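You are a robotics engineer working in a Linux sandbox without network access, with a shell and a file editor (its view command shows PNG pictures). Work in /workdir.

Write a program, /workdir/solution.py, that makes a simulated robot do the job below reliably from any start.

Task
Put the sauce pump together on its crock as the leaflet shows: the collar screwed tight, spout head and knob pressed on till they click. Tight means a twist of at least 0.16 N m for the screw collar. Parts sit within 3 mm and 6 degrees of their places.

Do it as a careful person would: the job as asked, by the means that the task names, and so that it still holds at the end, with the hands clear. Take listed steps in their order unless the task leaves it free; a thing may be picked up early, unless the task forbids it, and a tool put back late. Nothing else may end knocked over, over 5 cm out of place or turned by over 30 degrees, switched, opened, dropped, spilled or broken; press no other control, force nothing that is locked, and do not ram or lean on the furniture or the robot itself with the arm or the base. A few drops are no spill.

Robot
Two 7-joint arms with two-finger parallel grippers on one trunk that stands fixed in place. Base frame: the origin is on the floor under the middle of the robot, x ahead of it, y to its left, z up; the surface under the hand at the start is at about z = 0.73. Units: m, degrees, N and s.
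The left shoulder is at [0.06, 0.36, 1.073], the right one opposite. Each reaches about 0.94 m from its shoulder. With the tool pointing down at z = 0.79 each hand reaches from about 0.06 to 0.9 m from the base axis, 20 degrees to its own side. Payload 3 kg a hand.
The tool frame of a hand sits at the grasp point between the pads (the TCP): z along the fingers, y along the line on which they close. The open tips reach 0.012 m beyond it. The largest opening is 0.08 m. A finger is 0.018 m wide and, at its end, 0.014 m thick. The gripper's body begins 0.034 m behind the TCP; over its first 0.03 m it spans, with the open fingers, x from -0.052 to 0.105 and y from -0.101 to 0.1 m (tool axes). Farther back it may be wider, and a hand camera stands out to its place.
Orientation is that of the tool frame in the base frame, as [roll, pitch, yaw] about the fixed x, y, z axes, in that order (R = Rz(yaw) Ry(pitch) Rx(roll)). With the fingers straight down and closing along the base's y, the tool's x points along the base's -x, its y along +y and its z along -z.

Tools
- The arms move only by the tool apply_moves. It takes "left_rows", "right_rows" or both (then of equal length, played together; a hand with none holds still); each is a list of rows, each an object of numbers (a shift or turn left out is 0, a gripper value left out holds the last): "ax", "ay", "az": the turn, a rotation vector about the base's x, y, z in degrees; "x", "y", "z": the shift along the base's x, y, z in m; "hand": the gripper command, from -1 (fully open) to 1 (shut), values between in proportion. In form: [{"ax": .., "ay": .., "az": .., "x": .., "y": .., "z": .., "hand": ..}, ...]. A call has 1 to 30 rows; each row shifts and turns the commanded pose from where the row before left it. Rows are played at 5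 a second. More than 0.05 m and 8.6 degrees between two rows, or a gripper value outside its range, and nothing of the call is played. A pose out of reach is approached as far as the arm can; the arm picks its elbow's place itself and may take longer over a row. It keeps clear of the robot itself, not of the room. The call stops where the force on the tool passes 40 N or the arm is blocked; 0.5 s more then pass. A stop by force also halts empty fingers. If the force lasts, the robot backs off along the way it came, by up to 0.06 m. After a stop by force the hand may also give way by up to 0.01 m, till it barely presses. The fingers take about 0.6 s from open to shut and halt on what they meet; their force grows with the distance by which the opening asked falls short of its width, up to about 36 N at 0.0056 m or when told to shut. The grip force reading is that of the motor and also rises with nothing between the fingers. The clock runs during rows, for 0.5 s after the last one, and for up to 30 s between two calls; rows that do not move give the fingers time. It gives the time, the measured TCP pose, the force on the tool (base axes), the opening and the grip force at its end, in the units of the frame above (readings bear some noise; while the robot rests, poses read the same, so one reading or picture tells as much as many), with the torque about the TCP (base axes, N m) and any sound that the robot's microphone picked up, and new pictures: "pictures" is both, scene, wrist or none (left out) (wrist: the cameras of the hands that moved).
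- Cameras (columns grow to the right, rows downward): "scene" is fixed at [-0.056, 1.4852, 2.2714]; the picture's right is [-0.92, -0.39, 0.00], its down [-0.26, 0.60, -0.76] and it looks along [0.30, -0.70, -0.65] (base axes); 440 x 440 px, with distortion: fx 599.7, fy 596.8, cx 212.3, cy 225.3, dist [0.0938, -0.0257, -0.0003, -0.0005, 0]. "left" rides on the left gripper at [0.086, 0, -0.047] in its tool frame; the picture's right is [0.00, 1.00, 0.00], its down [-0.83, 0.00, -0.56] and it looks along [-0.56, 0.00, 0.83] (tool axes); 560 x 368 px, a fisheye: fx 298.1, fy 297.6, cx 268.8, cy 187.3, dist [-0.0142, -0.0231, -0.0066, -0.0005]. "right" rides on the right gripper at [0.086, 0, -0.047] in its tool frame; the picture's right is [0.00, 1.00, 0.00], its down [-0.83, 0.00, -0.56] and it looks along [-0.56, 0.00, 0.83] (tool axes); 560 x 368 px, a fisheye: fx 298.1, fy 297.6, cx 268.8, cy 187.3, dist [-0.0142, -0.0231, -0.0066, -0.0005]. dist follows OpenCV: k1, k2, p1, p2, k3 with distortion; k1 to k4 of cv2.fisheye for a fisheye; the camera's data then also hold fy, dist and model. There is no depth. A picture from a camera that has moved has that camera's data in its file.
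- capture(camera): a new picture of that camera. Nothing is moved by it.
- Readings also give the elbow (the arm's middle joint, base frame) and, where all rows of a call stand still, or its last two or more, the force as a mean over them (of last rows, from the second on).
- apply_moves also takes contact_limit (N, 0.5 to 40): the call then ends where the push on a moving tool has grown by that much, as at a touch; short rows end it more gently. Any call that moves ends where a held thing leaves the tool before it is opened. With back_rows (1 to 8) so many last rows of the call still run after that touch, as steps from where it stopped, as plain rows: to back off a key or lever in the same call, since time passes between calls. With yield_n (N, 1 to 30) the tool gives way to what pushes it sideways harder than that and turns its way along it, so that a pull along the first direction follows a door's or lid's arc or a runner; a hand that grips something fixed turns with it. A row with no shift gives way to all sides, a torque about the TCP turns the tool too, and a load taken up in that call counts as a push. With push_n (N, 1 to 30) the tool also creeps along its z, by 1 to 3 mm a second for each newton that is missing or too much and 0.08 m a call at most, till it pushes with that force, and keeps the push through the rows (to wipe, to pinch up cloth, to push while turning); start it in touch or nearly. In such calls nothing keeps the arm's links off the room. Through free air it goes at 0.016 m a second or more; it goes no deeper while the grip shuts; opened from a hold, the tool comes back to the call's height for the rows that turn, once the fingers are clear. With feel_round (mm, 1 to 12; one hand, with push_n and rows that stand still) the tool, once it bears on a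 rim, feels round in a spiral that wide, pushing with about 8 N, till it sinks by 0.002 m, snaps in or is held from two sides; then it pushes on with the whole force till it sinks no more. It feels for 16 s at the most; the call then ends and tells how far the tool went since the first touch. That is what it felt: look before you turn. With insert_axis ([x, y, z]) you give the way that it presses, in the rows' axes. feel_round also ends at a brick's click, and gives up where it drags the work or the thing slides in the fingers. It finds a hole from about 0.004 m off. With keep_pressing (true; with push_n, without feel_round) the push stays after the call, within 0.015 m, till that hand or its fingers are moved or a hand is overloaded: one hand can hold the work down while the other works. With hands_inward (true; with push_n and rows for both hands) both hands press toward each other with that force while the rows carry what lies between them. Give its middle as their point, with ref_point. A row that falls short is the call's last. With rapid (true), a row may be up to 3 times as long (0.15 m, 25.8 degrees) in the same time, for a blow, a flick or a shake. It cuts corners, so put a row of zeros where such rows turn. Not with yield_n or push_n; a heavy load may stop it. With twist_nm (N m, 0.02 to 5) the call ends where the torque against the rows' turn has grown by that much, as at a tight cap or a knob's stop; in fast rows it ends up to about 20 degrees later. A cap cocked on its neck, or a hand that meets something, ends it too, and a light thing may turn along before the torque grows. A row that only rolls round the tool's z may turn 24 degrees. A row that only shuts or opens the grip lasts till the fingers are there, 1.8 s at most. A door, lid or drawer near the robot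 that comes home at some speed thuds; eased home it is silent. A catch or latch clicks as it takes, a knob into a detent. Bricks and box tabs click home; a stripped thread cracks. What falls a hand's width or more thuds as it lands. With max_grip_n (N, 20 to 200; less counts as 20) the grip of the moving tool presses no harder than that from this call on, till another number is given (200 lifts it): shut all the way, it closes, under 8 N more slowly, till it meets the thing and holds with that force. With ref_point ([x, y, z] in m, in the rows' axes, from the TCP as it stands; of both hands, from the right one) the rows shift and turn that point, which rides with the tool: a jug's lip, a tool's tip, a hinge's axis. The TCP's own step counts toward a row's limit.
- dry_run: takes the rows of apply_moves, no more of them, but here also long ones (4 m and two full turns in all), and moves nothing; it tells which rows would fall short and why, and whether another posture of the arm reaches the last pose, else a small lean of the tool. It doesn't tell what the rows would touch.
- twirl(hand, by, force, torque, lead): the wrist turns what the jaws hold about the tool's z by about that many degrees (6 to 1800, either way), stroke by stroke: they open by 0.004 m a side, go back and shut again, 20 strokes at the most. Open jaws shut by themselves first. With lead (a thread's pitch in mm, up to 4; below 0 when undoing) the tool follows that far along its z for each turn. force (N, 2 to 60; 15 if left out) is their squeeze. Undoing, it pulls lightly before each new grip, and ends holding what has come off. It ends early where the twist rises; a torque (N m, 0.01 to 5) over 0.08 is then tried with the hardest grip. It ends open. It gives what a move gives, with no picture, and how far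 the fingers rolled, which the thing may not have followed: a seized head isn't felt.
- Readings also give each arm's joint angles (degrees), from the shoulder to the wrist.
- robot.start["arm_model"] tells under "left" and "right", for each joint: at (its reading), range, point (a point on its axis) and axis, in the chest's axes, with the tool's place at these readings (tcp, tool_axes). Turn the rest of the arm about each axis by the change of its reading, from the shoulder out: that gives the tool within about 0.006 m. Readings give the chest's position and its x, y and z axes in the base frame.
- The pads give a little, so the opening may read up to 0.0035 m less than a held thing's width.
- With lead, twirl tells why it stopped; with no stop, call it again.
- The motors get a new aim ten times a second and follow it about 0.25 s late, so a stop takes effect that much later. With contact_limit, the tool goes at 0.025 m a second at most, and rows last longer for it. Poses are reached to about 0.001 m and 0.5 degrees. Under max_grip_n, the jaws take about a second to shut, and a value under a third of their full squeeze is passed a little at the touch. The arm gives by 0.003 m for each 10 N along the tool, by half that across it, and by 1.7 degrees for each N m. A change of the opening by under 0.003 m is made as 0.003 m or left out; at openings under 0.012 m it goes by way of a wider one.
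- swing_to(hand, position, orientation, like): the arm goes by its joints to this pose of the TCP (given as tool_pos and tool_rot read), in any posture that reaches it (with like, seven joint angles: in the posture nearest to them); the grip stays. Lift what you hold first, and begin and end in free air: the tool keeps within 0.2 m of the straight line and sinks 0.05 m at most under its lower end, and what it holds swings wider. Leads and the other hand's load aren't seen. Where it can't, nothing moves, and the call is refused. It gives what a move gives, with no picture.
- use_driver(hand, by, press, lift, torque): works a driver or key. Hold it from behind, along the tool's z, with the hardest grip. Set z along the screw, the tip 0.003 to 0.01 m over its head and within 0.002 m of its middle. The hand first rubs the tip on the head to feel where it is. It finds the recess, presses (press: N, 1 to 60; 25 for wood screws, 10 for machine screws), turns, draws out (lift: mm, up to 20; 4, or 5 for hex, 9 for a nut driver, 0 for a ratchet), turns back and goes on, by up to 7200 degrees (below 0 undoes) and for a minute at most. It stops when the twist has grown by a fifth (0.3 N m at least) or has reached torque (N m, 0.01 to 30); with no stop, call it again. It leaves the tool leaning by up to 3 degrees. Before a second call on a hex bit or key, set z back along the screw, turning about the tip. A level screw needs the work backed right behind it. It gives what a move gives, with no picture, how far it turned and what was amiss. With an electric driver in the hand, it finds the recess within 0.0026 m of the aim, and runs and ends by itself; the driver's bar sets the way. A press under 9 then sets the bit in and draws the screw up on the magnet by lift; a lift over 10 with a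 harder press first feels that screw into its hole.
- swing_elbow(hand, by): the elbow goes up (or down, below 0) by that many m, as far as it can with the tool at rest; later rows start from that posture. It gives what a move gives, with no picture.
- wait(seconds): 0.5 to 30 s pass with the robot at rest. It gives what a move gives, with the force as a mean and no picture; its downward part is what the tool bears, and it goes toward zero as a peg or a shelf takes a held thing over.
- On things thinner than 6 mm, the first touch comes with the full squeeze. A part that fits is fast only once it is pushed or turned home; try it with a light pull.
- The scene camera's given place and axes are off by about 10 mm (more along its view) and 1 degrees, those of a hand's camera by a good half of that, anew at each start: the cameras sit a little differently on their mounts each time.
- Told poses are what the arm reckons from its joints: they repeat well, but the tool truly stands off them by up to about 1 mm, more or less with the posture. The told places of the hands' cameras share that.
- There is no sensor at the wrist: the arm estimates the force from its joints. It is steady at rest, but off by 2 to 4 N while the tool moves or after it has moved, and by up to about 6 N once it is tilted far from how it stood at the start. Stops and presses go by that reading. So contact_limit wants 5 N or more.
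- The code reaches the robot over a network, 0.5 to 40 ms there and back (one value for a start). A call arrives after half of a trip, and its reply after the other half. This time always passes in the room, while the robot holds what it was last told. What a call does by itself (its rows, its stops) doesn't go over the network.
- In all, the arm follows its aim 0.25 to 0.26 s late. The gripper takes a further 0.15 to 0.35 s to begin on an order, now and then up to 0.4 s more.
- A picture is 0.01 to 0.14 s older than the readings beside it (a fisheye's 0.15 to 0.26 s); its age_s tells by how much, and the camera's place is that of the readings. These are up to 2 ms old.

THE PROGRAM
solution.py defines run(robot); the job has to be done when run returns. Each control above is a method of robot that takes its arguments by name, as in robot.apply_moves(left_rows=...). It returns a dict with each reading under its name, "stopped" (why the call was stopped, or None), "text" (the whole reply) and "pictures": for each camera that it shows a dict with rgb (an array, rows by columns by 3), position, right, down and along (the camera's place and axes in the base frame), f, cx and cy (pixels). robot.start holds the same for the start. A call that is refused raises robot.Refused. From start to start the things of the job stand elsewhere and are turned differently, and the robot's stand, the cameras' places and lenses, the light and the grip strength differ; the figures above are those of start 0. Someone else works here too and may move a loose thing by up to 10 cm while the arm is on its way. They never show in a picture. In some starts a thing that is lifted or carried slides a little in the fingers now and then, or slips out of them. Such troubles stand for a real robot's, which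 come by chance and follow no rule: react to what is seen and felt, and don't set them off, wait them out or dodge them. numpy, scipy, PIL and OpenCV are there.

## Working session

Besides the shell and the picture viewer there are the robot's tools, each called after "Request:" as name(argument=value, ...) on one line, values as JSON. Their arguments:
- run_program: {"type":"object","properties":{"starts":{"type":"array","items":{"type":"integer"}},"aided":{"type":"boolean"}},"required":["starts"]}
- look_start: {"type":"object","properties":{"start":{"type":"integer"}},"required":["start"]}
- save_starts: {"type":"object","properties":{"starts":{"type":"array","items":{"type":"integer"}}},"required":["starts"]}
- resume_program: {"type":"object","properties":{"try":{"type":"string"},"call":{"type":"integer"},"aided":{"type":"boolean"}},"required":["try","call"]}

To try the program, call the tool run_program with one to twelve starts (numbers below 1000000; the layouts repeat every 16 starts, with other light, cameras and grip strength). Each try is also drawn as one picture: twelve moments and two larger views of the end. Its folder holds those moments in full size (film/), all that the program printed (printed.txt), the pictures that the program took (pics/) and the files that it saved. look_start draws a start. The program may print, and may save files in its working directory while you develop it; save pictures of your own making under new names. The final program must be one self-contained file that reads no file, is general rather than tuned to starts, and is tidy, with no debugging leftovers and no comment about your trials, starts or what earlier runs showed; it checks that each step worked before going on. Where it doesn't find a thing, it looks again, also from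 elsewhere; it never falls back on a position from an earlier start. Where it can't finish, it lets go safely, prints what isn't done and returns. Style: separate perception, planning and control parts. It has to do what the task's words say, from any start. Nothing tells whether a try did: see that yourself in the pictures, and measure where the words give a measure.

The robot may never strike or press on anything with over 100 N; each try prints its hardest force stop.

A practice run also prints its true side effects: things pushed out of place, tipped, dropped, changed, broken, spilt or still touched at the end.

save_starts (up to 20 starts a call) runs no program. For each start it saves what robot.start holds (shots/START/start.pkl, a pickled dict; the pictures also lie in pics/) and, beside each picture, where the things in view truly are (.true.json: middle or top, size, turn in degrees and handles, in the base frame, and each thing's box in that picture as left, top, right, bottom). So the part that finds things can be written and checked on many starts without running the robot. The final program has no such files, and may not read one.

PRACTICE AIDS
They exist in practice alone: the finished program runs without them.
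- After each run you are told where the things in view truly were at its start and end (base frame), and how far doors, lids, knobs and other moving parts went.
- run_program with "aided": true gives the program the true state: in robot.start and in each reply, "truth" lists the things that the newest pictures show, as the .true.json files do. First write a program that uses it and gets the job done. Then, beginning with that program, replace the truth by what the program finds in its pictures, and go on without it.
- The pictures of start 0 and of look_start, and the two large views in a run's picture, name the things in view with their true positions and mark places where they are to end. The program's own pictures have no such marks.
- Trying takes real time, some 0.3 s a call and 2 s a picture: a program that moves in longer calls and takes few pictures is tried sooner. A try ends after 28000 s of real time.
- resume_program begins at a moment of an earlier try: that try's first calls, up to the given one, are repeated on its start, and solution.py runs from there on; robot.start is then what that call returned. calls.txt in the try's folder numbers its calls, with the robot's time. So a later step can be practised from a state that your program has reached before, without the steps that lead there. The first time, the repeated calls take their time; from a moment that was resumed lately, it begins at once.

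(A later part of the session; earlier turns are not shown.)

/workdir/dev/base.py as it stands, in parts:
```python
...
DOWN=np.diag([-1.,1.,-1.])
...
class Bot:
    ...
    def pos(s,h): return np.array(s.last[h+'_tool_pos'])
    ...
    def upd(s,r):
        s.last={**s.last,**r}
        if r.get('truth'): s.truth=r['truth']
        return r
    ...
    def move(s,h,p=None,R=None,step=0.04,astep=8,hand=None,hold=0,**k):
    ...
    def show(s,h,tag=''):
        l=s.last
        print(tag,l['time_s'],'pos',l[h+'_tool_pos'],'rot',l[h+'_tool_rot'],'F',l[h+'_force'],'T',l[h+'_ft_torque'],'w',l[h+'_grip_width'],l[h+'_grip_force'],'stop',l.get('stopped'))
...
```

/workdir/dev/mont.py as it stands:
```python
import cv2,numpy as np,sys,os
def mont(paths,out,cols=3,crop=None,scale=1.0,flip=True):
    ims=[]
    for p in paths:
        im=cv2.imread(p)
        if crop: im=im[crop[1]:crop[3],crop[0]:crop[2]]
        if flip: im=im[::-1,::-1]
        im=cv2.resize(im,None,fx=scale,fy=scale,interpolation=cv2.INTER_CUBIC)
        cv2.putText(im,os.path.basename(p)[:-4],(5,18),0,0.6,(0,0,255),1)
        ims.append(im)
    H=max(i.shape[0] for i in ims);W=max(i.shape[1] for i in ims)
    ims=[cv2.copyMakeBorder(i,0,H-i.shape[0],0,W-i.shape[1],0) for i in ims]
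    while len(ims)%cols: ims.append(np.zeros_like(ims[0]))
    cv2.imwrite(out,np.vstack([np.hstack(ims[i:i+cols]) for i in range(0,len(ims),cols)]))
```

Request:
run_program(starts=[13])

```text
start 13: the program ran to its end; ended at 58 s after 57 calls; force stops 0; side effects: none; picture: runs/004_start13/film.png
truly, at the start (base frame, m): sauce crock middle [0.598, 0.127, 0.782], turned 6.0 degrees; crock lid middle [0.686, 0.277, 0.744], turned 46.0 degrees; pump barrel middle [0.697, 0.107, 0.794], turned 103.0 degrees; valve ball middle [0.61, -0.098, 0.739], turned 149.0 degrees; pump spring middle [0.613, 0.012, 0.76], turned 21.0 degrees; pump plunger middle [0.754, -0.075, 0.774], turned -152.0 degrees; screw collar middle [0.541, 0.319, 0.747], turned -1.0 degrees; spout head middle [0.73, -0.017, 0.747], turned 85.0 degrees; push knob middle [0.538, 0.238, 0.74], turned 116.0 degrees; crank grip middle [0.6, 0.475, 0.752], turned -90.0 degrees; crank nut middle [0.67, 0.475, 0.741], turned -90.0 degrees; fountain basin middle [0.73, -0.232, 0.745], turned -90.0 degrees; churn crank middle [0.55, 0.585, 0.753], turned -90.0 degrees; large tier middle [0.56, -0.247, 0.743], turned -90.0 degrees; can lid middle [0.65, 0.58, 0.743], turned -90.0 degrees; small parts board middle [0.55, -0.037, 0.742], turned -90.0 degrees
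truly, at the end (base frame, m): sauce crock middle [0.598, 0.127, 0.782], turned 6.0 degrees; crock lid middle [0.686, 0.277, 0.744], turned 46.0 degrees; pump barrel middle [0.697, 0.107, 0.794], turned 103.0 degrees; valve ball middle [0.61, -0.098, 0.739], turned 149.0 degrees; pump spring middle [0.613, 0.012, 0.76], turned 21.0 degrees; pump plunger middle [0.754, -0.075, 0.774], turned -152.0 degrees; screw collar middle [0.541, 0.319, 0.747], turned -1.0 degrees; spout head middle [0.73, -0.017, 0.747], turned 85.0 degrees; push knob middle [0.538, 0.238, 0.74], turned 116.0 degrees; large tier middle [0.56, -0.247, 0.743], turned -90.0 degrees; tier spacer middle [0.54, -0.377, 0.738], turned -90.0 degrees; small parts board middle [0.55, -0.037, 0.742], turned -90.0 degrees; tier spacer middle [0.54, -0.457, 0.738], turned -90.0 degrees; fountain base middle [0.69, -0.417, 0.772], turned -90.0 degrees; fountain basin middle [0.73, -0.232, 0.745], turned -90.0 degrees
 [0.5041, 0.0848, 1.1131] rot [-160.8, -13.2, -110.9] F [-3.5, -1.0, 1.5] T [0.17, -0.31, 0.04] w 0.0 34.2 stop None
 43.9 pos [0.5041, 0.0848, 1.1131] rot [-160.8, -13.2, -110.9] F [-3.5, -1.1, 1.6] T [0.18, -0.31, 0.04] w 0.0 34.0 stop None
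 44.6 pos [0.5053, 0.0893, 1.1106] rot [-161.3, -13.0, -110.3] F [-1.6, -1.7, 0.8] T [0.23, -0.2, 0.13] w 0.0 34.1 stop None
 45.5 pos [0.5053, 0.0892, 1.1106] rot [-161.3, -12.9, -110.3] F [-1.6, -1.7, 0.9] T [0.24, -0.2, 0.13] w 0.0 33.8 stop None
 46.5 pos [0.5053, 0.0892, 1.1106] rot [-161.3, -12.9, -110.3] F [-1.7, -1.8, 0.9] T [0.25, -0.2, 0.14] w 0.0 33.8 stop None
 47.4 pos [0.5053, 0.0892, 1.1106] rot [-161.3, -12.9, -110.3] F [-1.7, -1.8, 0.9] T [0.25, -0.21, 0.14] w 0.0 33.4 stop None
 48.1 pos [0.5053, 0.0892, 1.1106] rot [-161.3, -12.9, -110.3] F [-1.6, -1.6, 0.9] T [0.23, -0.2, 0.13] w 0.0 34.2 stop None
 48.9 pos [0.5053, 0.0892, 1.1106] rot [-161.3, -12.9, -110.3] F [-1.7, -1.8, 0.9] T [0.25, -0.21, 0.13] w 0.0 34.0 stop None
 49.6 pos [0.5053, 0.0892, 1.1106] rot [-161.3, -12.9, -110.3] F [-1.7, -1.8, 0.8] T [0.24, -0.21, 0.13] w 0.0 34.4 stop None
 50.3 pos [0.5067, 0.0889, 1.1106] rot [-161.3, -12.9, -110.3] F [-1.8, -1.7, -0.7] T [0.15, -0.14, 0.19] w 0.0 34.0 stop None
 51.1 pos [0.5067, 0.089, 1.1106] rot [-161.3, -12.9, -110.3] F [-1.8, -1.7, -0.6] T [0.15, -0.13, 0.19] w 0.0 33.9 stop None
 51.8 pos [0.5067, 0.089, 1.1106] rot [-161.3, -12.9, -110.3] F [-1.9, -1.6, -0.6] T [0.14, -0.14, 0.19] w 0.0 34.1 stop None
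 52.5 pos [0.5067, 0.0889, 1.1094] rot [-161.3, -12.9, -110.3] F [-1.5, -1.9, 1.0] T [0.22, -0.08, 0.2] w 0.0 34.0 stop None
 53.3 pos [0.5067, 0.0889, 1.1094] rot [-161.3, -13.0, -110.3] F [-1.5, -2.0, 0.9] T [0.22, -0.08, 0.2] w 0.0 34.1 stop None
 54.0 pos [0.5067, 0.0889, 1.1094] rot [-161.3, -12.9, -110.3] F [-1.5, -1.9, 1.0] T [0.22, -0.07, 0.2] w 0.0 34.0 stop None
 54.7 pos [0.5067, 0.0889, 1.1088] rot [-161.3, -13.0, -110.3] F [-1.3, -2.5, 1.3] T [0.24, 0.0, 0.18] w 0.0 34.1 stop None
 55.5 pos [0.5068, 0.0889, 1.1082] rot [-161.3, -12.9, -110.3] F [-1.5, -2.3, 0.9] T [0.2, -0.03, 0.18] w 0.0 33.9 stop None
 56.2 pos [0.5067, 0.0888, 1.1082] rot [-161.3, -13.0, -110.3] F [-1.6, -2.3, 1.0] T [0.2, -0.03, 0.18] w 0.0 34.2 stop None
 56.9 pos [0.5059, 0.0897, 1.1071] rot [-161.3, -13.0, -110.3] F [-2.1, -2.6, 0.2] T [0.18, -0.17, 0.2] w 0.0 34.1 stop None
 57.7 pos [0.5059, 0.0896, 1.1071] rot [-161.3, -12.9, -110.3] F [-2.1, -2.6, 0.2] T [0.18, -0.17, 0.21] w 0.0 34.2 stop None
```

```bash
cd /workdir; cut -c1-1300 runs/004_start13/printed.txt | head -24; python3 -c "
import sys; sys.path.insert(0,'dev')
from mont import *
d='runs/004_start13/'
mont([d+f'hand{k}.png' for k in range(6)],'view/a.png',3,None,1.1)
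"
```

```text
 6.1 pos [0.4991, -0.1333, 1.2046] rot [-180.0, 56.2, -89.7] F [2.4, 2.7, 2.7] T [-0.26, -0.23, 0.2] w 0.0801 0.1 stop None
 7.2 pos [0.5, 0.0999, 1.0997] rot [180.0, 0.0, -179.9] F [-1.8, -0.5, 1.2] T [-0.03, -0.03, -0.03] w 0.0801 0.0 stop None
 9.4 pos [0.4998, 0.0998, 1.1006] rot [-180.0, 0.1, -135.3] F [-0.6, -2.0, 0.8] T [0.25, -0.08, 0.01] w 0.0801 0.2 stop None
 11.6 pos [0.4999, 0.0999, 1.0996] rot [180.0, 0.2, -89.9] F [-2.1, -0.5, 0.2] T [0.05, -0.15, 0.01] w 0.0801 0.0 stop None
 16.0 pos [0.5007, 0.0999, 1.0996] rot [-179.9, -0.4, 134.9] F [-0.6, -1.4, 1.3] T [0.12, -0.05, -0.02] w 0.0801 0.0 stop None
 18.1 pos [0.5, 0.1004, 1.1005] rot [180.0, 0.1, 89.9] F [0.0, -2.8, 0.2] T [0.34, 0.09, 0.02] w 0.0801 0.0 stop None
 25.8 pos [0.4977, 0.0851, 1.1166] rot [-160.7, -13.3, -111.4] F [-1.9, -0.3, 0.4] T [0.05, -0.07, 0.15] w 0.0801 0.1 stop None
 31.3 pos [0.4965, 0.0856, 1.1156] rot [-160.8, -13.2, -111.4] F [-1.0, -0.7, 0.5] T [0.09, -0.09, 0.07] w 0.0801 0.0 stop None
 33.4 pos [0.4965, 0.0856, 1.1156] rot [-160.8, -13.2, -111.4] F [-1.0, -0.7, 0.4] T [0.1, -0.1, 0.08] w 0.0601 0.0 stop None
 35.3 pos [0.4965, 0.0856, 1.1156] rot [-160.8, -13.2, -111.4] F [-0.9, -0.6, 0.4] T [0.09, -0.09, 0.07] w 0.04 0.0 stop None
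 37.2 pos [0.4965, 0.0856, 1.1156] rot [-160.8, -13.2, -111.4] F [-1.0, -0.6, 0.5] T [0.08, -0.1, 0.07] w 0.02 0.1 stop None
 39.3 pos [0.4965, 0.0856, 1.1156] rot [-160.8, -13.2, -111.4] F [-1.1, -0.7, 0.4] T [0.09, -0.1, 0.08] w 0.0 34.0 stop None
{'stopped': None, 'text': 'left hand would fall short: row 1, 2, 3 (row 1: joint 2, 7 at its end (1 is at the shoulder); short by 0.107 m and 1.0 degrees; no clear posture reaches the last pose from here)', 'left hand would fall short': 'row 1, 2, 3 (row 1: joint 2, 7 at its end (1 is at the shoulder); short by 0.107 m and 1.0 degrees; no clear posture reaches the last pose from here)'}
{'stopped': None, 'text': 'every row is in reach', 'every row is in reach': ''}
{'stopped': None, 'text': "time_s: 41.1\nleft_tool_pos: [0.5042, 0.0847, 1.1131]\nleft_tool_rot: [-160.9, -13.2, -110.9]\nleft_force: [-3.4, -1.0, 1.4]\nleft_ft_torque: [0.16, -0.3, 0.04]\nleft_grip_width: 0.0\nleft_grip_force: 34.2\nleft_joint angles: [132.5, -98.3, -59.1, 129.6, -87.1, 98.3, -208.9]\nleft_elbow: [0.3281, 0.5472, 1.069]\nleft hand out of reach, approached as far as the arm can: row 1 (row 1: joint 2, 7 at its end (1 is at the shoulder); short by 0.03 m and 1.0 degrees)\nright_tool_pos: [0.5005, -0.3001, 1.1006]\nright_tool_rot: [-179.9, -0.2, 179.9]\nright_force: [1.9, 0.9, 3.2]\nright_ft_torque: [-0.11, 0.06, 0.07]\nright_grip_width: 0.0801\nright_grip_force: 0.1\nright_joint angles: [-11.0, -20.0, 17.2, 134.4, 6.3, 65.0, 2.7]\nright_elbow: [0.031, -0.3297, 1.3969]\nleft joints allow a turn about the tool's z of: [0.0, -330.0]\nchest position: [0.0001, -0.0001, 1.0728]\nchest axes: [[1.0, 0.0, -0.0001], [0.0, 1.0, 0.0], [0.0001, 0.0, 1.0]]", 'time_s': 41.1, 'left_tool_pos': [0.5042, 0.0847, 1.1131], 'left_tool_rot': [-160.9, -13.2, -110.9], 'left_force':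 [-3.4, -1.0, 1.4], 'left_ft_torque': [0.16, -0.3, 0.04], 'left_grip_width': 0.0, 'left_grip_force': 34.2, 'left_joint angles': [132.5, -98.3, -59.1, 129.6, -87.1, 98.3, -208.9], 'left_elbow': [0.3281, 0.5472, 1
 42.0 pos [0.5041, 0.0848, 1.1131] rot [-160.8, -13.2, -110.9] F [-3.4, -1.1, 1.5] T [0.16, -0.3, 0.04] w 0.0 33.6 stop None
 43.0 pos [0.5041, 0.0848, 1.1131] rot [-160.8, -13.2, -110.9] F [-3.5, -1.0, 1.5] T [0.17, -0.31, 0.04] w 0.0 34.2 stop None
 43.9 pos [0.5041, 0.0848, 1.1131] rot [-160.8, -13.2, -110.9] F [-3.5, -1.1, 1.6] T [0.18, -0.31, 0.04] w 0.0 34.0 stop None
 44.6 pos [0.5053, 0.0893, 1.1106] rot [-161.3, -13.0, -110.3] F [-1.6, -1.7, 0.8] T [0.23, -0.2, 0.13] w 0.0 34.1 stop None
 45.5 pos [0.5053, 0.0892, 1.1106] rot [-161.3, -12.9, -110.3] F [-1.6, -1.7, 0.9] T [0.24, -0.2, 0.13] w 0.0 33.8 stop None
 46.5 pos [0.5053, 0.0892, 1.1106] rot [-161.3, -12.9, -110.3] F [-1.7, -1.8, 0.9] T [0.25, -0.2, 0.14] w 0.0 33.8 stop None
 47.4 pos [0.5053, 0.0892, 1.1106] rot [-161.3, -12.9, -110.3] F [-1.7, -1.8, 0.9] T [0.25, -0.21, 0.14] w 0.0 33.4 stop None
 48.1 pos [0.5053, 0.0892, 1.1106] rot [-161.3, -12.9, -110.3] F [-1.6, -1.6, 0.9] T [0.23, -0.2, 0.13] w 0.0 34.2 stop None
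 48.9 pos [0.5053, 0.0892, 1.1106] rot [-161.3, -12.9, -110.3] F [-1.7, -1.8, 0.9] T [0.25, -0.21, 0.13] w 0.0 34.0 stop None
```

View /workdir/view/a.png

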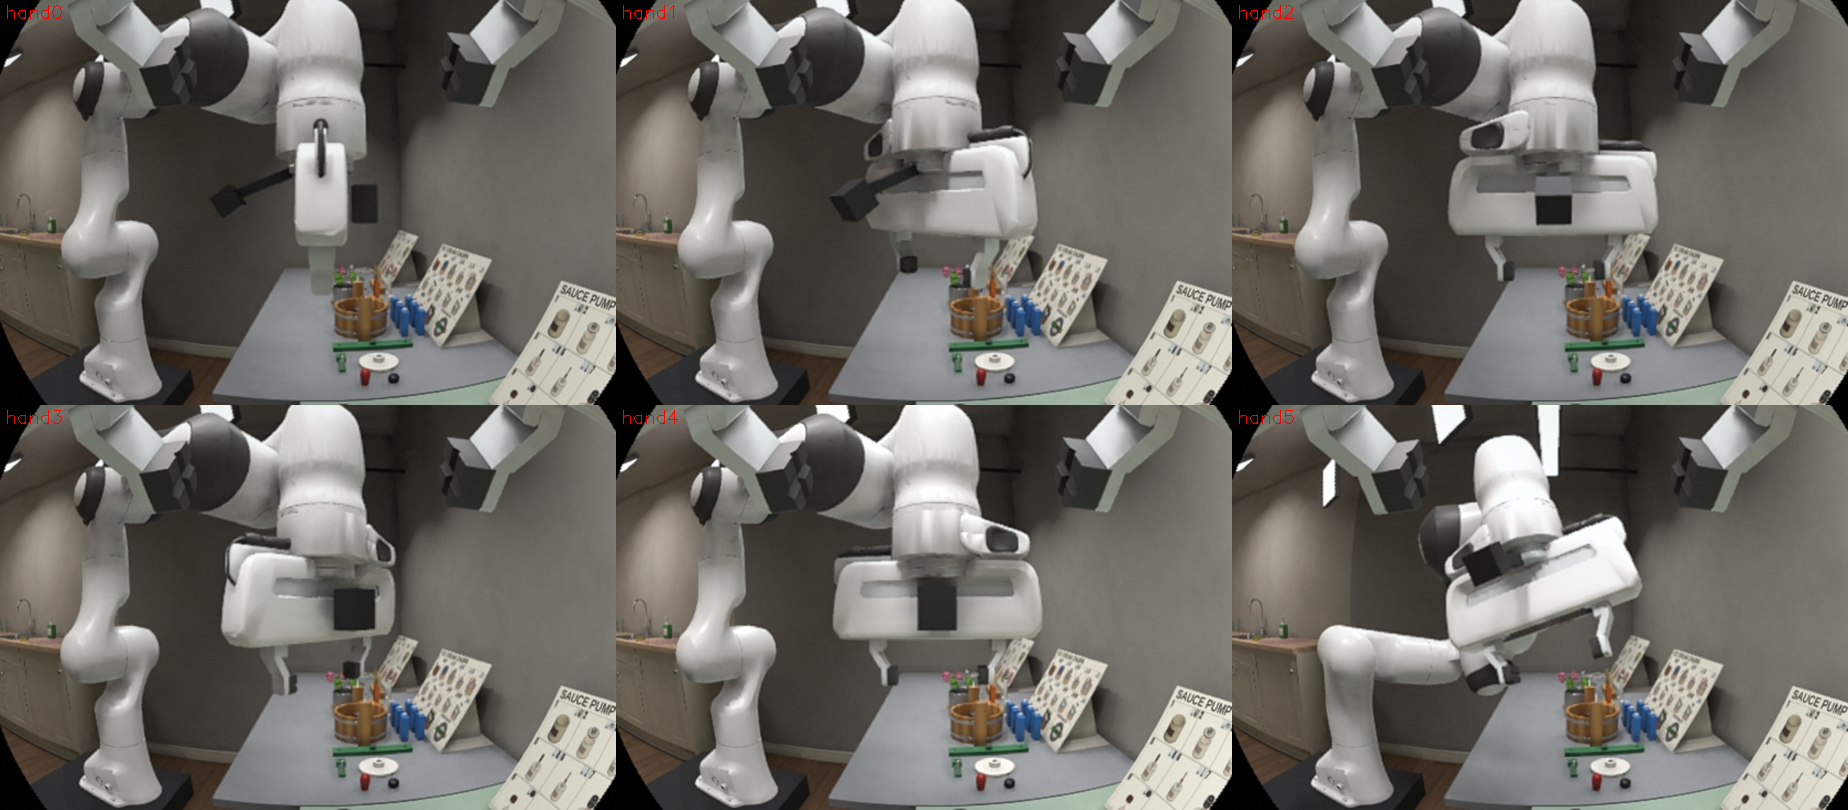

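```bash
cd /workdir; cat > dev/cam.py <<'E'
import numpy as np, cv2, pickle
class Cam:
    def __init__(s,p):
        s.c=np.array(p['position'],float); s.R=np.array([p['right'],p['down'],p['along']],float)
        u,_,vt=np.linalg.svd(s.R); s.R=u@vt
        s.f=np.array([p['f'],p['fy']]); s.pp=np.array([p['cx'],p['cy']]); s.k=np.array(p['dist']); s.rgb=p['rgb']
    def proj(s,P):
        q=(np.asarray(P,float)-s.c)@s.R.T
        r=np.hypot(q[...,0],q[...,1])+1e-12; t=np.arctan2(r,q[...,2]); t2=t*t; k=s.k
        td=t*(1+t2*(k[0]+t2*(k[1]+t2*(k[2]+t2*k[3]))))
        return q[...,:2]*(td/r)[...,None]*s.f+s.pp
E
cat > dev/handov.py <<'E'
import sys; sys.path.insert(0,'dev')
from cam import *
out=[]
for k in (0,2,4):
    d=pickle.load(open(f'runs/004_start13/hand{k}.pkl','rb')); p,R=pickle.load(open(f'runs/004_start13/hand{k}_other.pk','rb'))
    c=Cam(d['pic']); S=4
    im=cv2.resize(c.rgb[...,::-1],None,fx=S,fy=S,interpolation=cv2.INTER_CUBIC)
    for a in np.arange(-0.12,0.121,0.02):
        for z in np.arange(-0.26,0.03,0.02):
            P=p+R@(np.array([a,0,z]) if k==0 else np.array([0,a,z]))
            u=(c.proj(P)+.5)*S
            cv2.circle(im,tuple(u.astype(int)),4 if abs(a)<1e-6 and abs(z)<1e-6 else 2,(0,0,255) if (abs(round(z*100))%10==0 or abs(round(a*100))%10==0) else (0,200,0),-1)
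    out.append(im[0:290*S,160*S:420*S][::-1,::-1] if False else im[(368-290)*S:,130*S:400*S][::-1,::-1])
cv2.imwrite('view/a.png',np.hstack(out[:2]))
E
python3 dev/handov.py; python3 -c "
import sys; sys.path.insert(0,'dev')
from mont import *
d='runs/004_start13/'
mont([d+f'own{k}.png' for k in (0,2,3,4)],'view/b.png',2,(100,220,460,368),2.5,flip=False)
"
```

```text
(no output)
```

View /workdir/view/a.png

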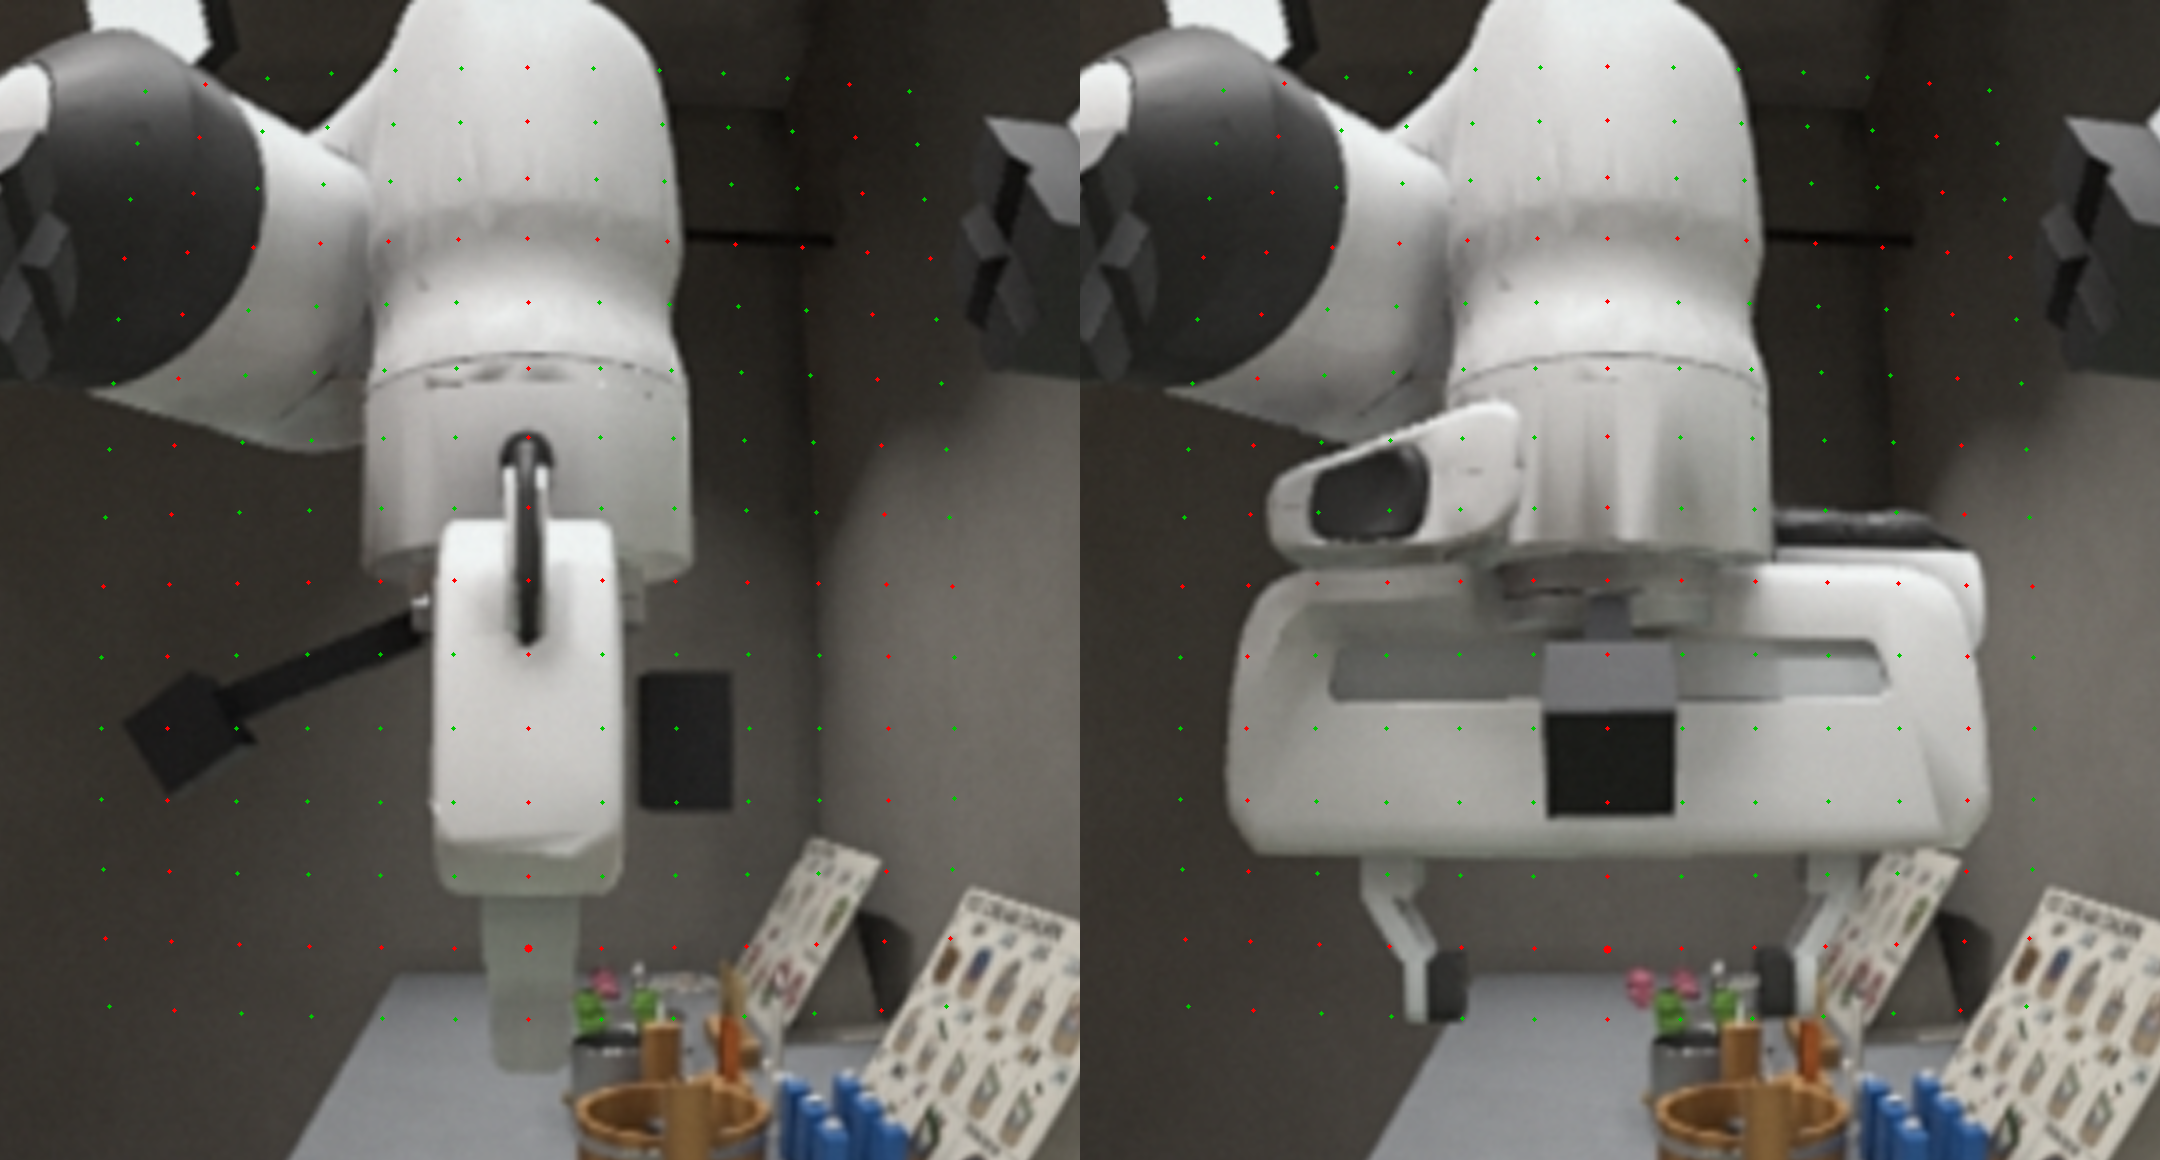

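View /workdir/view/b.png

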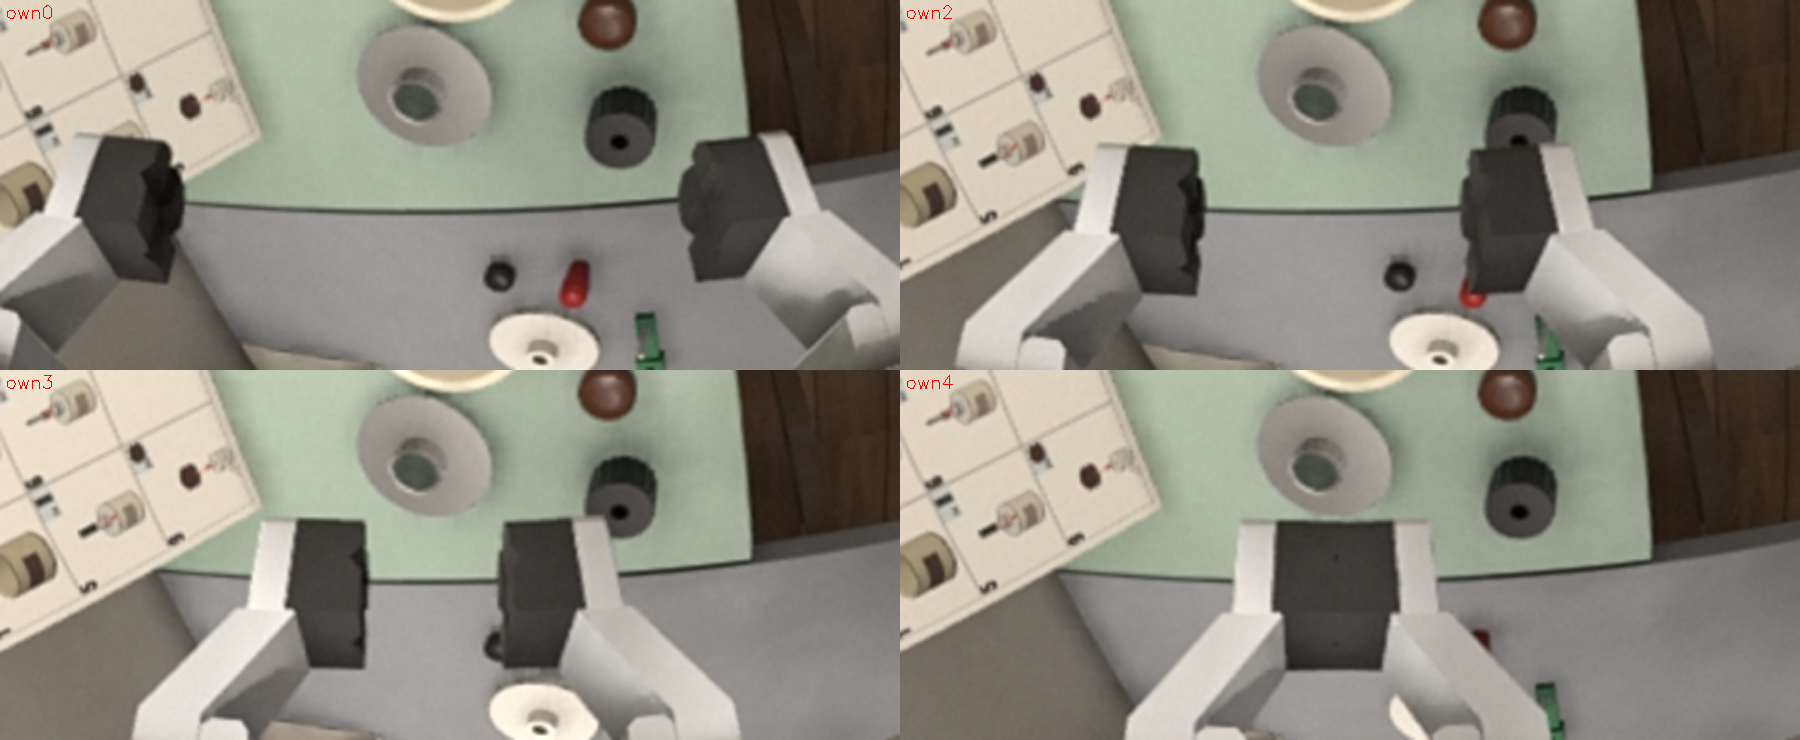

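```bash
cd /workdir; cat > dev/meas.py <<'E'
import sys; sys.path.insert(0,'dev')
from cam import *
from scipy.spatial.transform import Rotation as Rot
from scipy.optimize import least_squares
from scipy.ndimage import map_coordinates
def blocked(tubes,eye,pts,eps=0.0004):
    d=eye-pts; L=np.linalg.norm(d,axis=1); d=d/L[:,None]
    out=np.zeros(len(pts),bool)
    a=d[:,0]**2+d[:,1]**2+1e-12; b=pts[:,0]*d[:,0]+pts[:,1]*d[:,1]; c0=pts[:,0]**2+pts[:,1]**2
    dz=np.where(abs(d[:,2])<1e-9,1e-9,d[:,2])
    for ri,ro,z0,z1 in tubes:
        ta,tb=(z0+eps-pts[:,2])/dz,(z1-eps-pts[:,2])/dz
        lo=np.maximum(np.minimum(ta,tb),0); hi=np.minimum(np.maximum(ta,tb),L)
        D=b*b-a*(c0-(ro-eps)**2); s=np.sqrt(np.maximum(D,0))
        lo=np.maximum(lo,(-b-s)/a); hi=np.minimum(hi,(-b+s)/a)
        hit=(D>0)&(hi>lo)
        if ri>0:
            r2=lambda t:c0+2*b*t+a*t*t
            hit&=np.maximum(r2(lo),r2(hi))>(ri+eps)**2
        out|=hit
    return out
def mk(p,pose_p,pose_R,he):
    c=Cam(p); dR=Rot.from_rotvec(he[3:]).as_matrix()
    c.c=c.c+pose_R@he[:3]; c.R=c.R@(pose_R@dR@pose_R.T).T
    return c
def edges(img,uv,n,rng):
    t=np.arange(-rng,rng+.01,0.25)
    P=uv[:,None]+t[None,:,None]*n[:,None]
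    def S(P): return cv2.remap(img,P[...,0].astype('f4'),P[...,1].astype('f4'),cv2.INTER_CUBIC,borderMode=cv2.BORDER_REPLICATE)
    g=np.linalg.norm(S(P+.6*n[:,None])-S(P-.6*n[:,None]),axis=2)
    i=np.clip(g.argmax(1),1,len(t)-2); k=np.arange(len(uv))
    a,b,c=g[k,i-1],g[k,i],g[k,i+1]
    off=t[i]+0.25*np.clip((a-c)/(2*(a-2*b+c)-1e-9),-1,1)
    return off,b*(b>=a)*(b>=c)
M={ # rings name:(r,z) ; tubes
 'collar':dict(xy=(0.624,0.195),rings=[(.0245,.035),(.007,.035),(.0248,0)],tubes=[(0,.0245,0,.035)],fix={0:'z',1:'z',2:'z'}),
 'lid':dict(xy=(0.763,0.222),rings=[(.054,.009),(.0205,.028),(.0175,.028),(.0205,.009)],tubes=[(.0175,.054,.007,.009),(.0175,.0205,.009,.028)],fix={1:'z'}),
 'knob':dict(xy=(0.764,0.104),rings=[(.02,.014),(.02,0)],tubes=[(0,.02,0,.014),(0,.012,0,.02)],fix={1:'z'}),
 'head':dict(xy=(0.5695,0.0505),rings=[(.017,.026),(.017,0),(.0045,.035),(.0045,.026)],tubes=[(0,.017,0,.026),(0,.0045,.026,.035)],fix={1:'z'}),
 'crock':dict(xy=(0.723,-0.07),rings=[(.053,.105),(.047,.105),(.053,0.0),(.047,.006)],tubes=[(.047,.053,0,.105),(0,.053,0,.006)],fix={}),
}
views={'collar0':['collar'],'collar1':['collar'],'collar2':['collar','lid','knob'],'lid0':['lid'],'lid1':['lid','knob'],'lid2':['lid'],'knob0':['knob'],'knob1':['knob'],'head0':['head'],'head1':['head'],'head2':['head'],'crock0':['crock'],'crock1':['crock','collar'],'barrel0':['crock','lid','collar','knob'],'barrel1':['collar','knob','head']}
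D={v:pickle.load(open(f'runs/003_start0/{v}.pkl','rb')) for v in views}
for v in D: D[v]['img']=np.sqrt(cv2.GaussianBlur(D[v]['pic']['rgb'].astype('f4'),(0,0),0.7)+4)
names=list(M); idx={}; x=[0]*6
for n in names:
    idx[n]=len(x); x+=list(M[n]['xy'])+[q for r in M[n]['rings'] for q in r]
x=np.array(x,float); x0=x.copy()
def pts(x,n,j,ang):
    i=idx[n]; r,z=x[i+2+2*j:i+4+2*j]
    return np.stack([x[i]+r*np.cos(ang),x[i+1]+r*np.sin(ang),0.73+z+0*ang],1)
for it,rng in enumerate((14,12,10,8,6,4,3,2,2,1.5,1.5)):
    obs=[]
    for v,ns in views.items():
        d=D[v]; c=mk(d['pic'],d['pos'],d['rot'],x[:6])
        for n in ns:
            for j in range(len(M[n]['rings'])):
                if it<4 and j>0: continue
                ang=np.linspace(0,2*np.pi,60,endpoint=False); P=pts(x,n,j,ang); o=np.r_[x[idx[n]:idx[n]+2],0.73]
                P0=pts(np.r_[x[:idx[n]+2],x0[idx[n]+2:]],n,j,ang)
                vis=~blocked(M[n]['tubes'],c.c-o,P0-o)
                uv=c.proj(P); t=c.proj(pts(x,n,j,ang+.01))-uv; t/=np.linalg.norm(t,axis=1)[:,None]; nn=np.stack([t[:,1],-t[:,0]],1)
                off,g=edges(d['img'],uv,nn,rng); ok=vis&(g>0.25)&(uv[:,1]<265)&(uv[:,1]>2)
                if ok.sum(): obs.append((v,n,j,ang[ok],(uv+off[:,None]*nn)[ok],nn[ok]))
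    def res(x):
        C={v:mk(D[v]['pic'],D[v]['pos'],D[v]['rot'],x[:6]) for v in views}
        r=[((C[v].proj(pts(x,n,j,a))-q)*nn).sum(1) for v,n,j,a,q,nn in obs]
        w=np.full(len(x),10.); 
        for n in names:
            w[idx[n]+2:idx[n]+2+2*len(M[n]['rings'])]=1e5 if it<6 else 300
            for j in M[n]['fix']: w[idx[n]+3+2*j]=1e6
        return np.concatenate(r+[(x-x0)*w])
    x=least_squares(res,x,loss='cauchy',f_scale=max(0.4,rng/4),x_scale=0.001,max_nfev=15).x
    print(it,np.median(abs(res(x))),np.round(x[:3]*1000,2),np.round(np.degrees(x[3:6]),2))
for n in names: print(n,np.round(x[idx[n]:idx[n]+2+2*len(M[n]['rings'])]*1000,2))
ims=[]
for v in ['collar0','collar2','lid0','lid2','knob0','knob1','head0','head2','crock0']:
    d=D[v]; c=mk(d['pic'],d['pos'],d['rot'],x[:6]); S=3
    im=cv2.resize(c.rgb[...,::-1],None,fx=S,fy=S,interpolation=cv2.INTER_CUBIC)
    for vv,n,j,a,q,nn in obs:
        if vv==v:
            for u in c.proj(pts(x,n,j,a)): cv2.circle(im,tuple(((u+.5)*S).astype(int)),1,(0,0,255),-1)
    ims.append(im[40*S:260*S,150*S:390*S][::-1,::-1])
cv2.imwrite('view/a.png',np.vstack([np.hstack(ims[i:i+3]) for i in (0,3,6)]))
E
time python3 dev/meas.py
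```

```text
0 0.8498795146752367 [-3.93 -4.3   3.11] [-0.5  -0.17 -1.13]
1 0.8031713191514379 [-3.77 -3.54  3.35] [-0.47 -0.28 -1.13]
2 0.750806683976972 [-3.81 -3.72  3.38] [-0.47 -0.21 -1.11]
3 0.6715723186702602 [-3.61 -3.59  3.37] [-0.42 -0.22 -1.11]
4 0.6441649666456719 [-4.18 -2.96  3.17] [-0.31 -0.04 -1.01]
5 0.5313648218418147 [-4.22 -2.61  3.  ] [-0.26 -0.02 -0.97]
6 0.38523060851162433 [-4.64 -3.01  3.79] [-0.38 -0.06 -1.05]
7 0.3521326344313218 [-4.75 -2.91  3.84] [-0.39 -0.07 -1.05]
8 0.35199412678089553 [-4.72 -2.89  3.83] [-0.39 -0.07 -1.05]
9 0.32169315206126453 [-4.75 -2.87  3.86] [-0.39 -0.08 -1.06]
10 0.31995088668566274 [-4.8  -2.88  3.86] [-0.39 -0.07 -1.06]
collar [625.04 193.85  24.21  35.     6.65  35.    24.24   0.  ]
lid [763.56 220.58  53.66   9.83  17.2   28.    17.2   27.95  19.27   9.5 ]
knob [764.02 103.63  19.51  14.85  18.88   0.  ]
head [581.3   46.05  16.84  27.5   15.76  -0.     5.21  35.73   4.82  26.92]
crock [724.26 -70.56  47.19 103.34  47.19 103.34  52.74   1.91  47.01   8.6 ]
real	0m18.332s
user	0m27.756s
sys	0m0.445s
```

View /workdir/view/a.png

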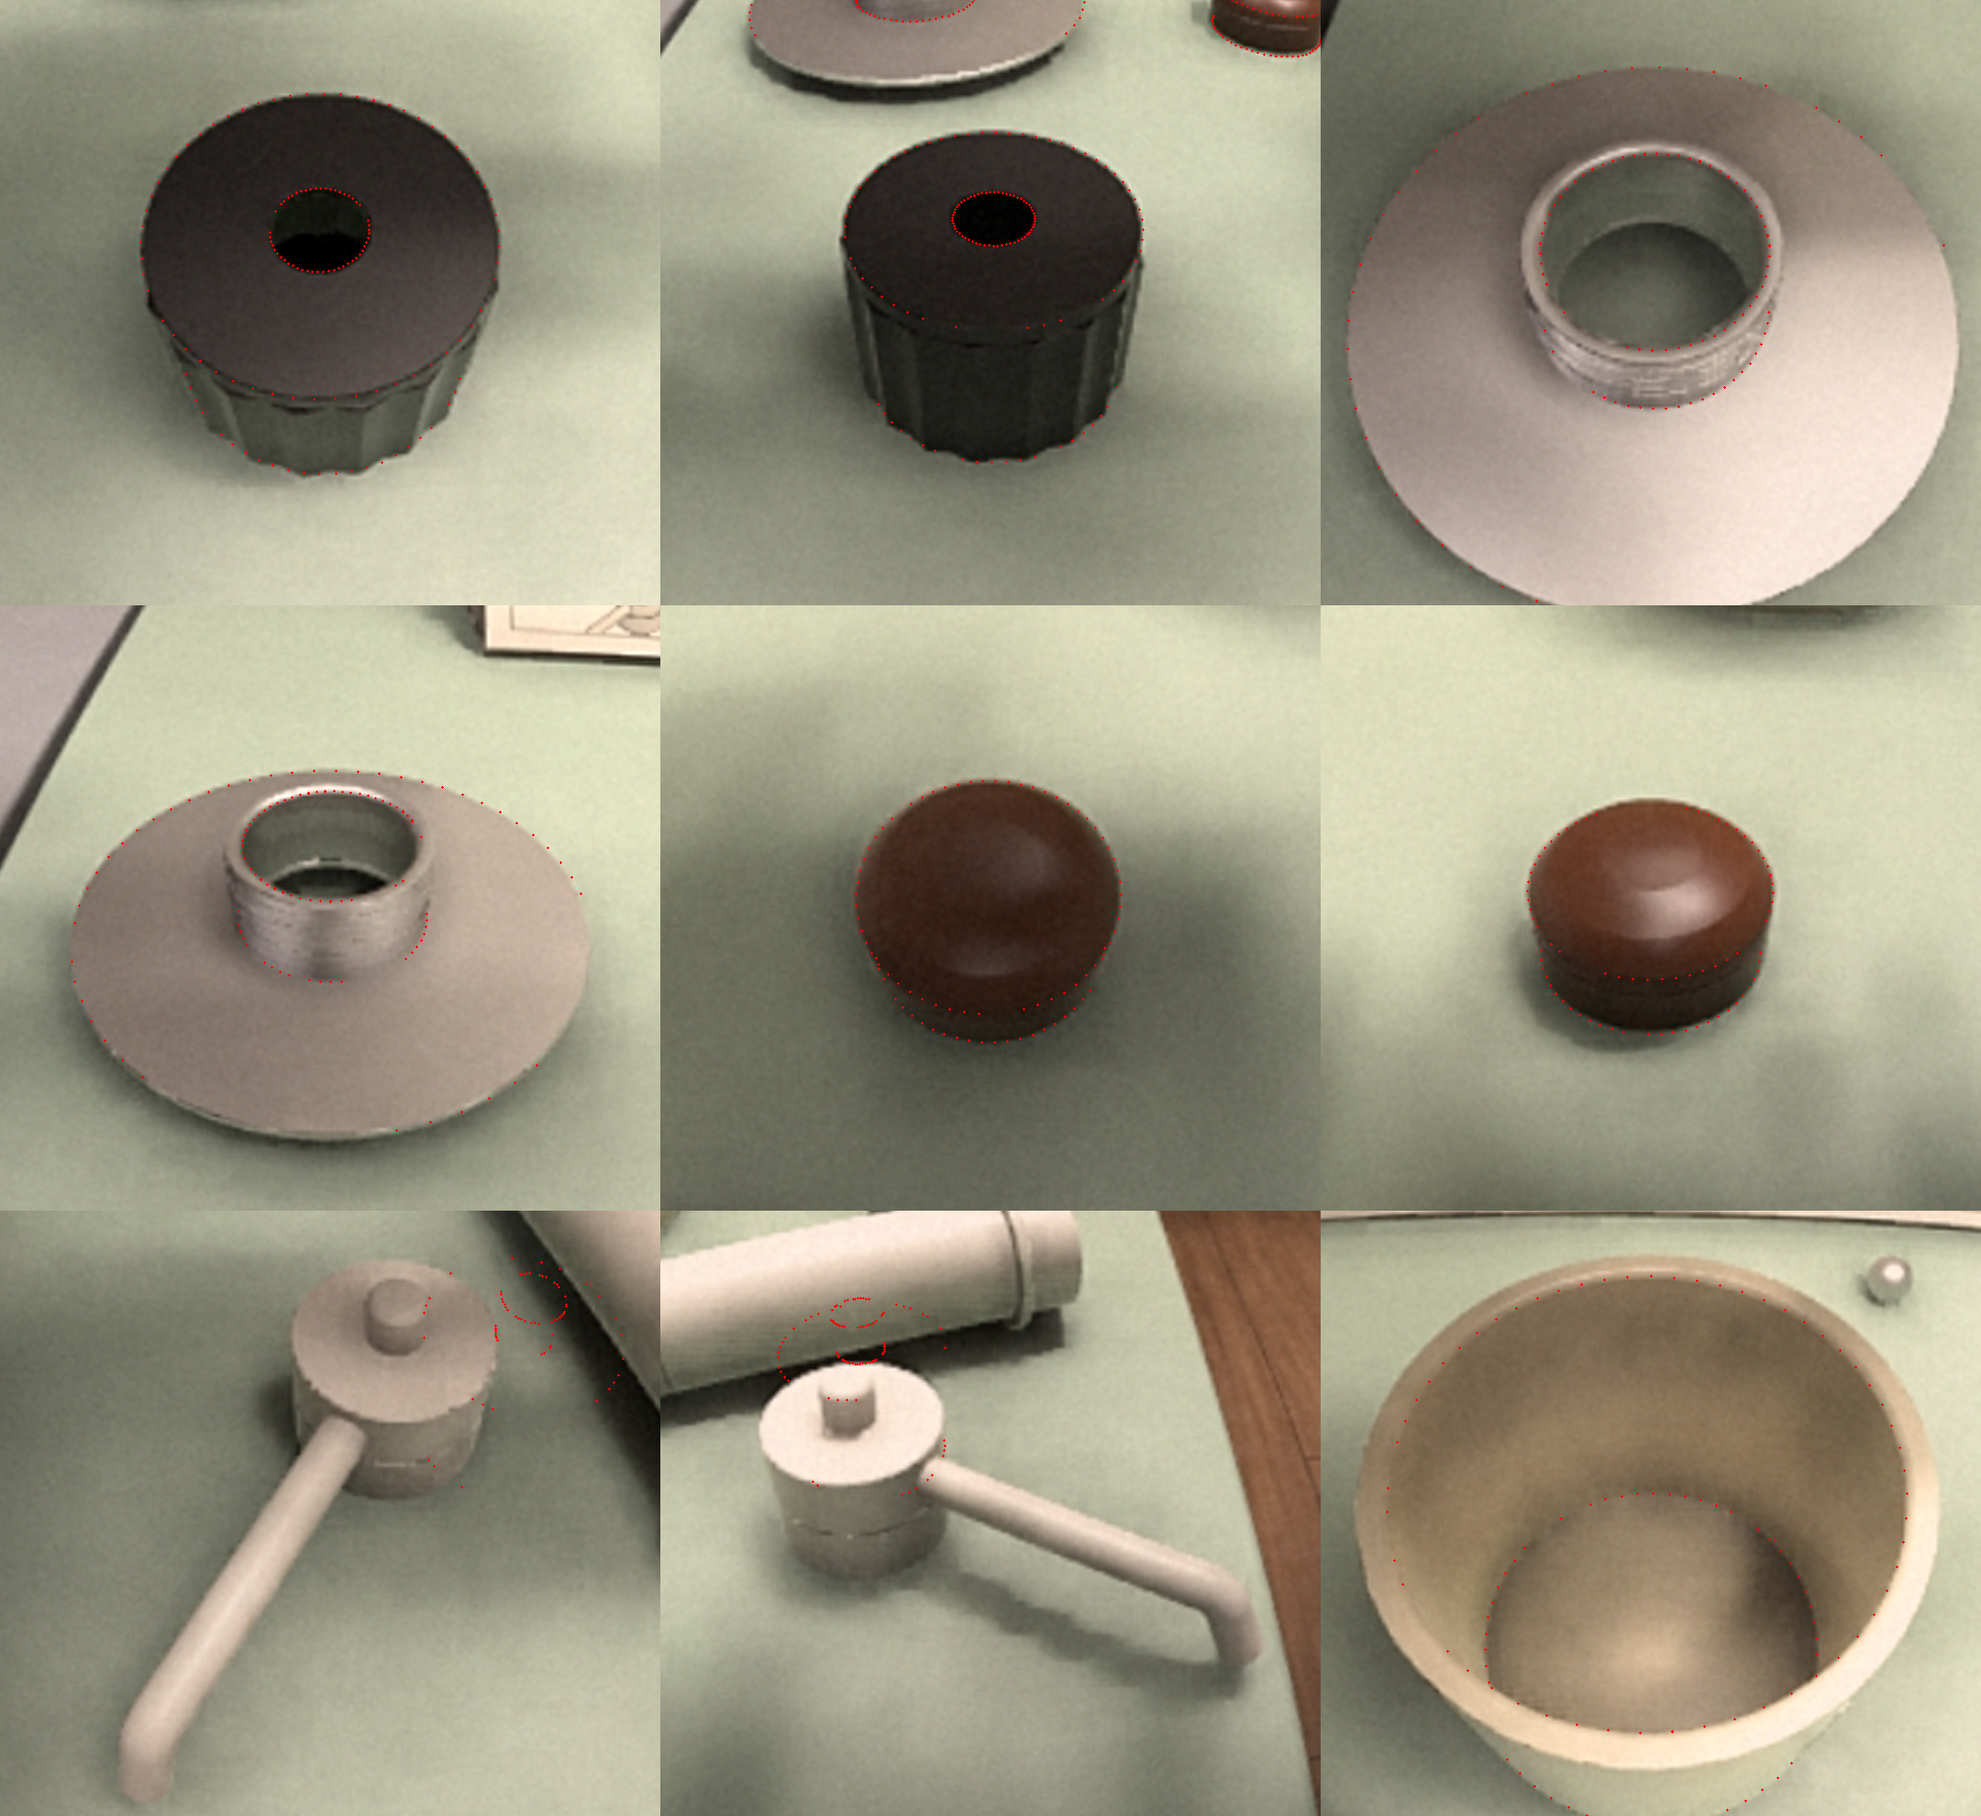

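```bash
cd /workdir; cat > dev/e4.py <<'E'
def run(robot):
    b=Bot(robot); h='left'
    b.move(h,[0.62,0.15,0.95],DOWN,hold=2); p0=b.pos(h); b.show(h)
    def seq(rows_list,tag):
        cmd=np.zeros(3); p0=b.pos(h); out=[]
        for rows in rows_list:
            b.rows(h,rows)
            for r in rows: cmd+=[r.get('x',0),r.get('y',0),r.get('z',0)]
            print(tag,np.round(cmd*1000,2),np.round((b.pos(h)-p0)*1000,2),b.last[h+'_tool_rot'],b.last[h+'_force'])
    seq([[{'x':0.0003}]]*6+[[{'x':-0.0003}]]*8,'x')
    seq([[{'y':0.0003}]]*6+[[{'y':-0.0003}]]*8,'y')
    seq([[{'z':-0.002}]]*6+[[{'z':-0.002}]*5]*2+[[{'z':0.02}]],'z')
    seq([[{'x':0.01},{'x':-0.01}],[{'y':0.01},{'y':-0.01}],[{'x':0}]*10,[{'z':0.01},{'z':-0.01}],[{'x':0.03},{'x':0.03}],[{'x':-0.03},{'x':-0.03}],[{'x':0}]*10],'w')
    r=robot.wait(seconds=3); b.upd(r); b.show(h)
E
cat dev/base.py dev/e4.py > solution.py
```

```text
(no output)
```

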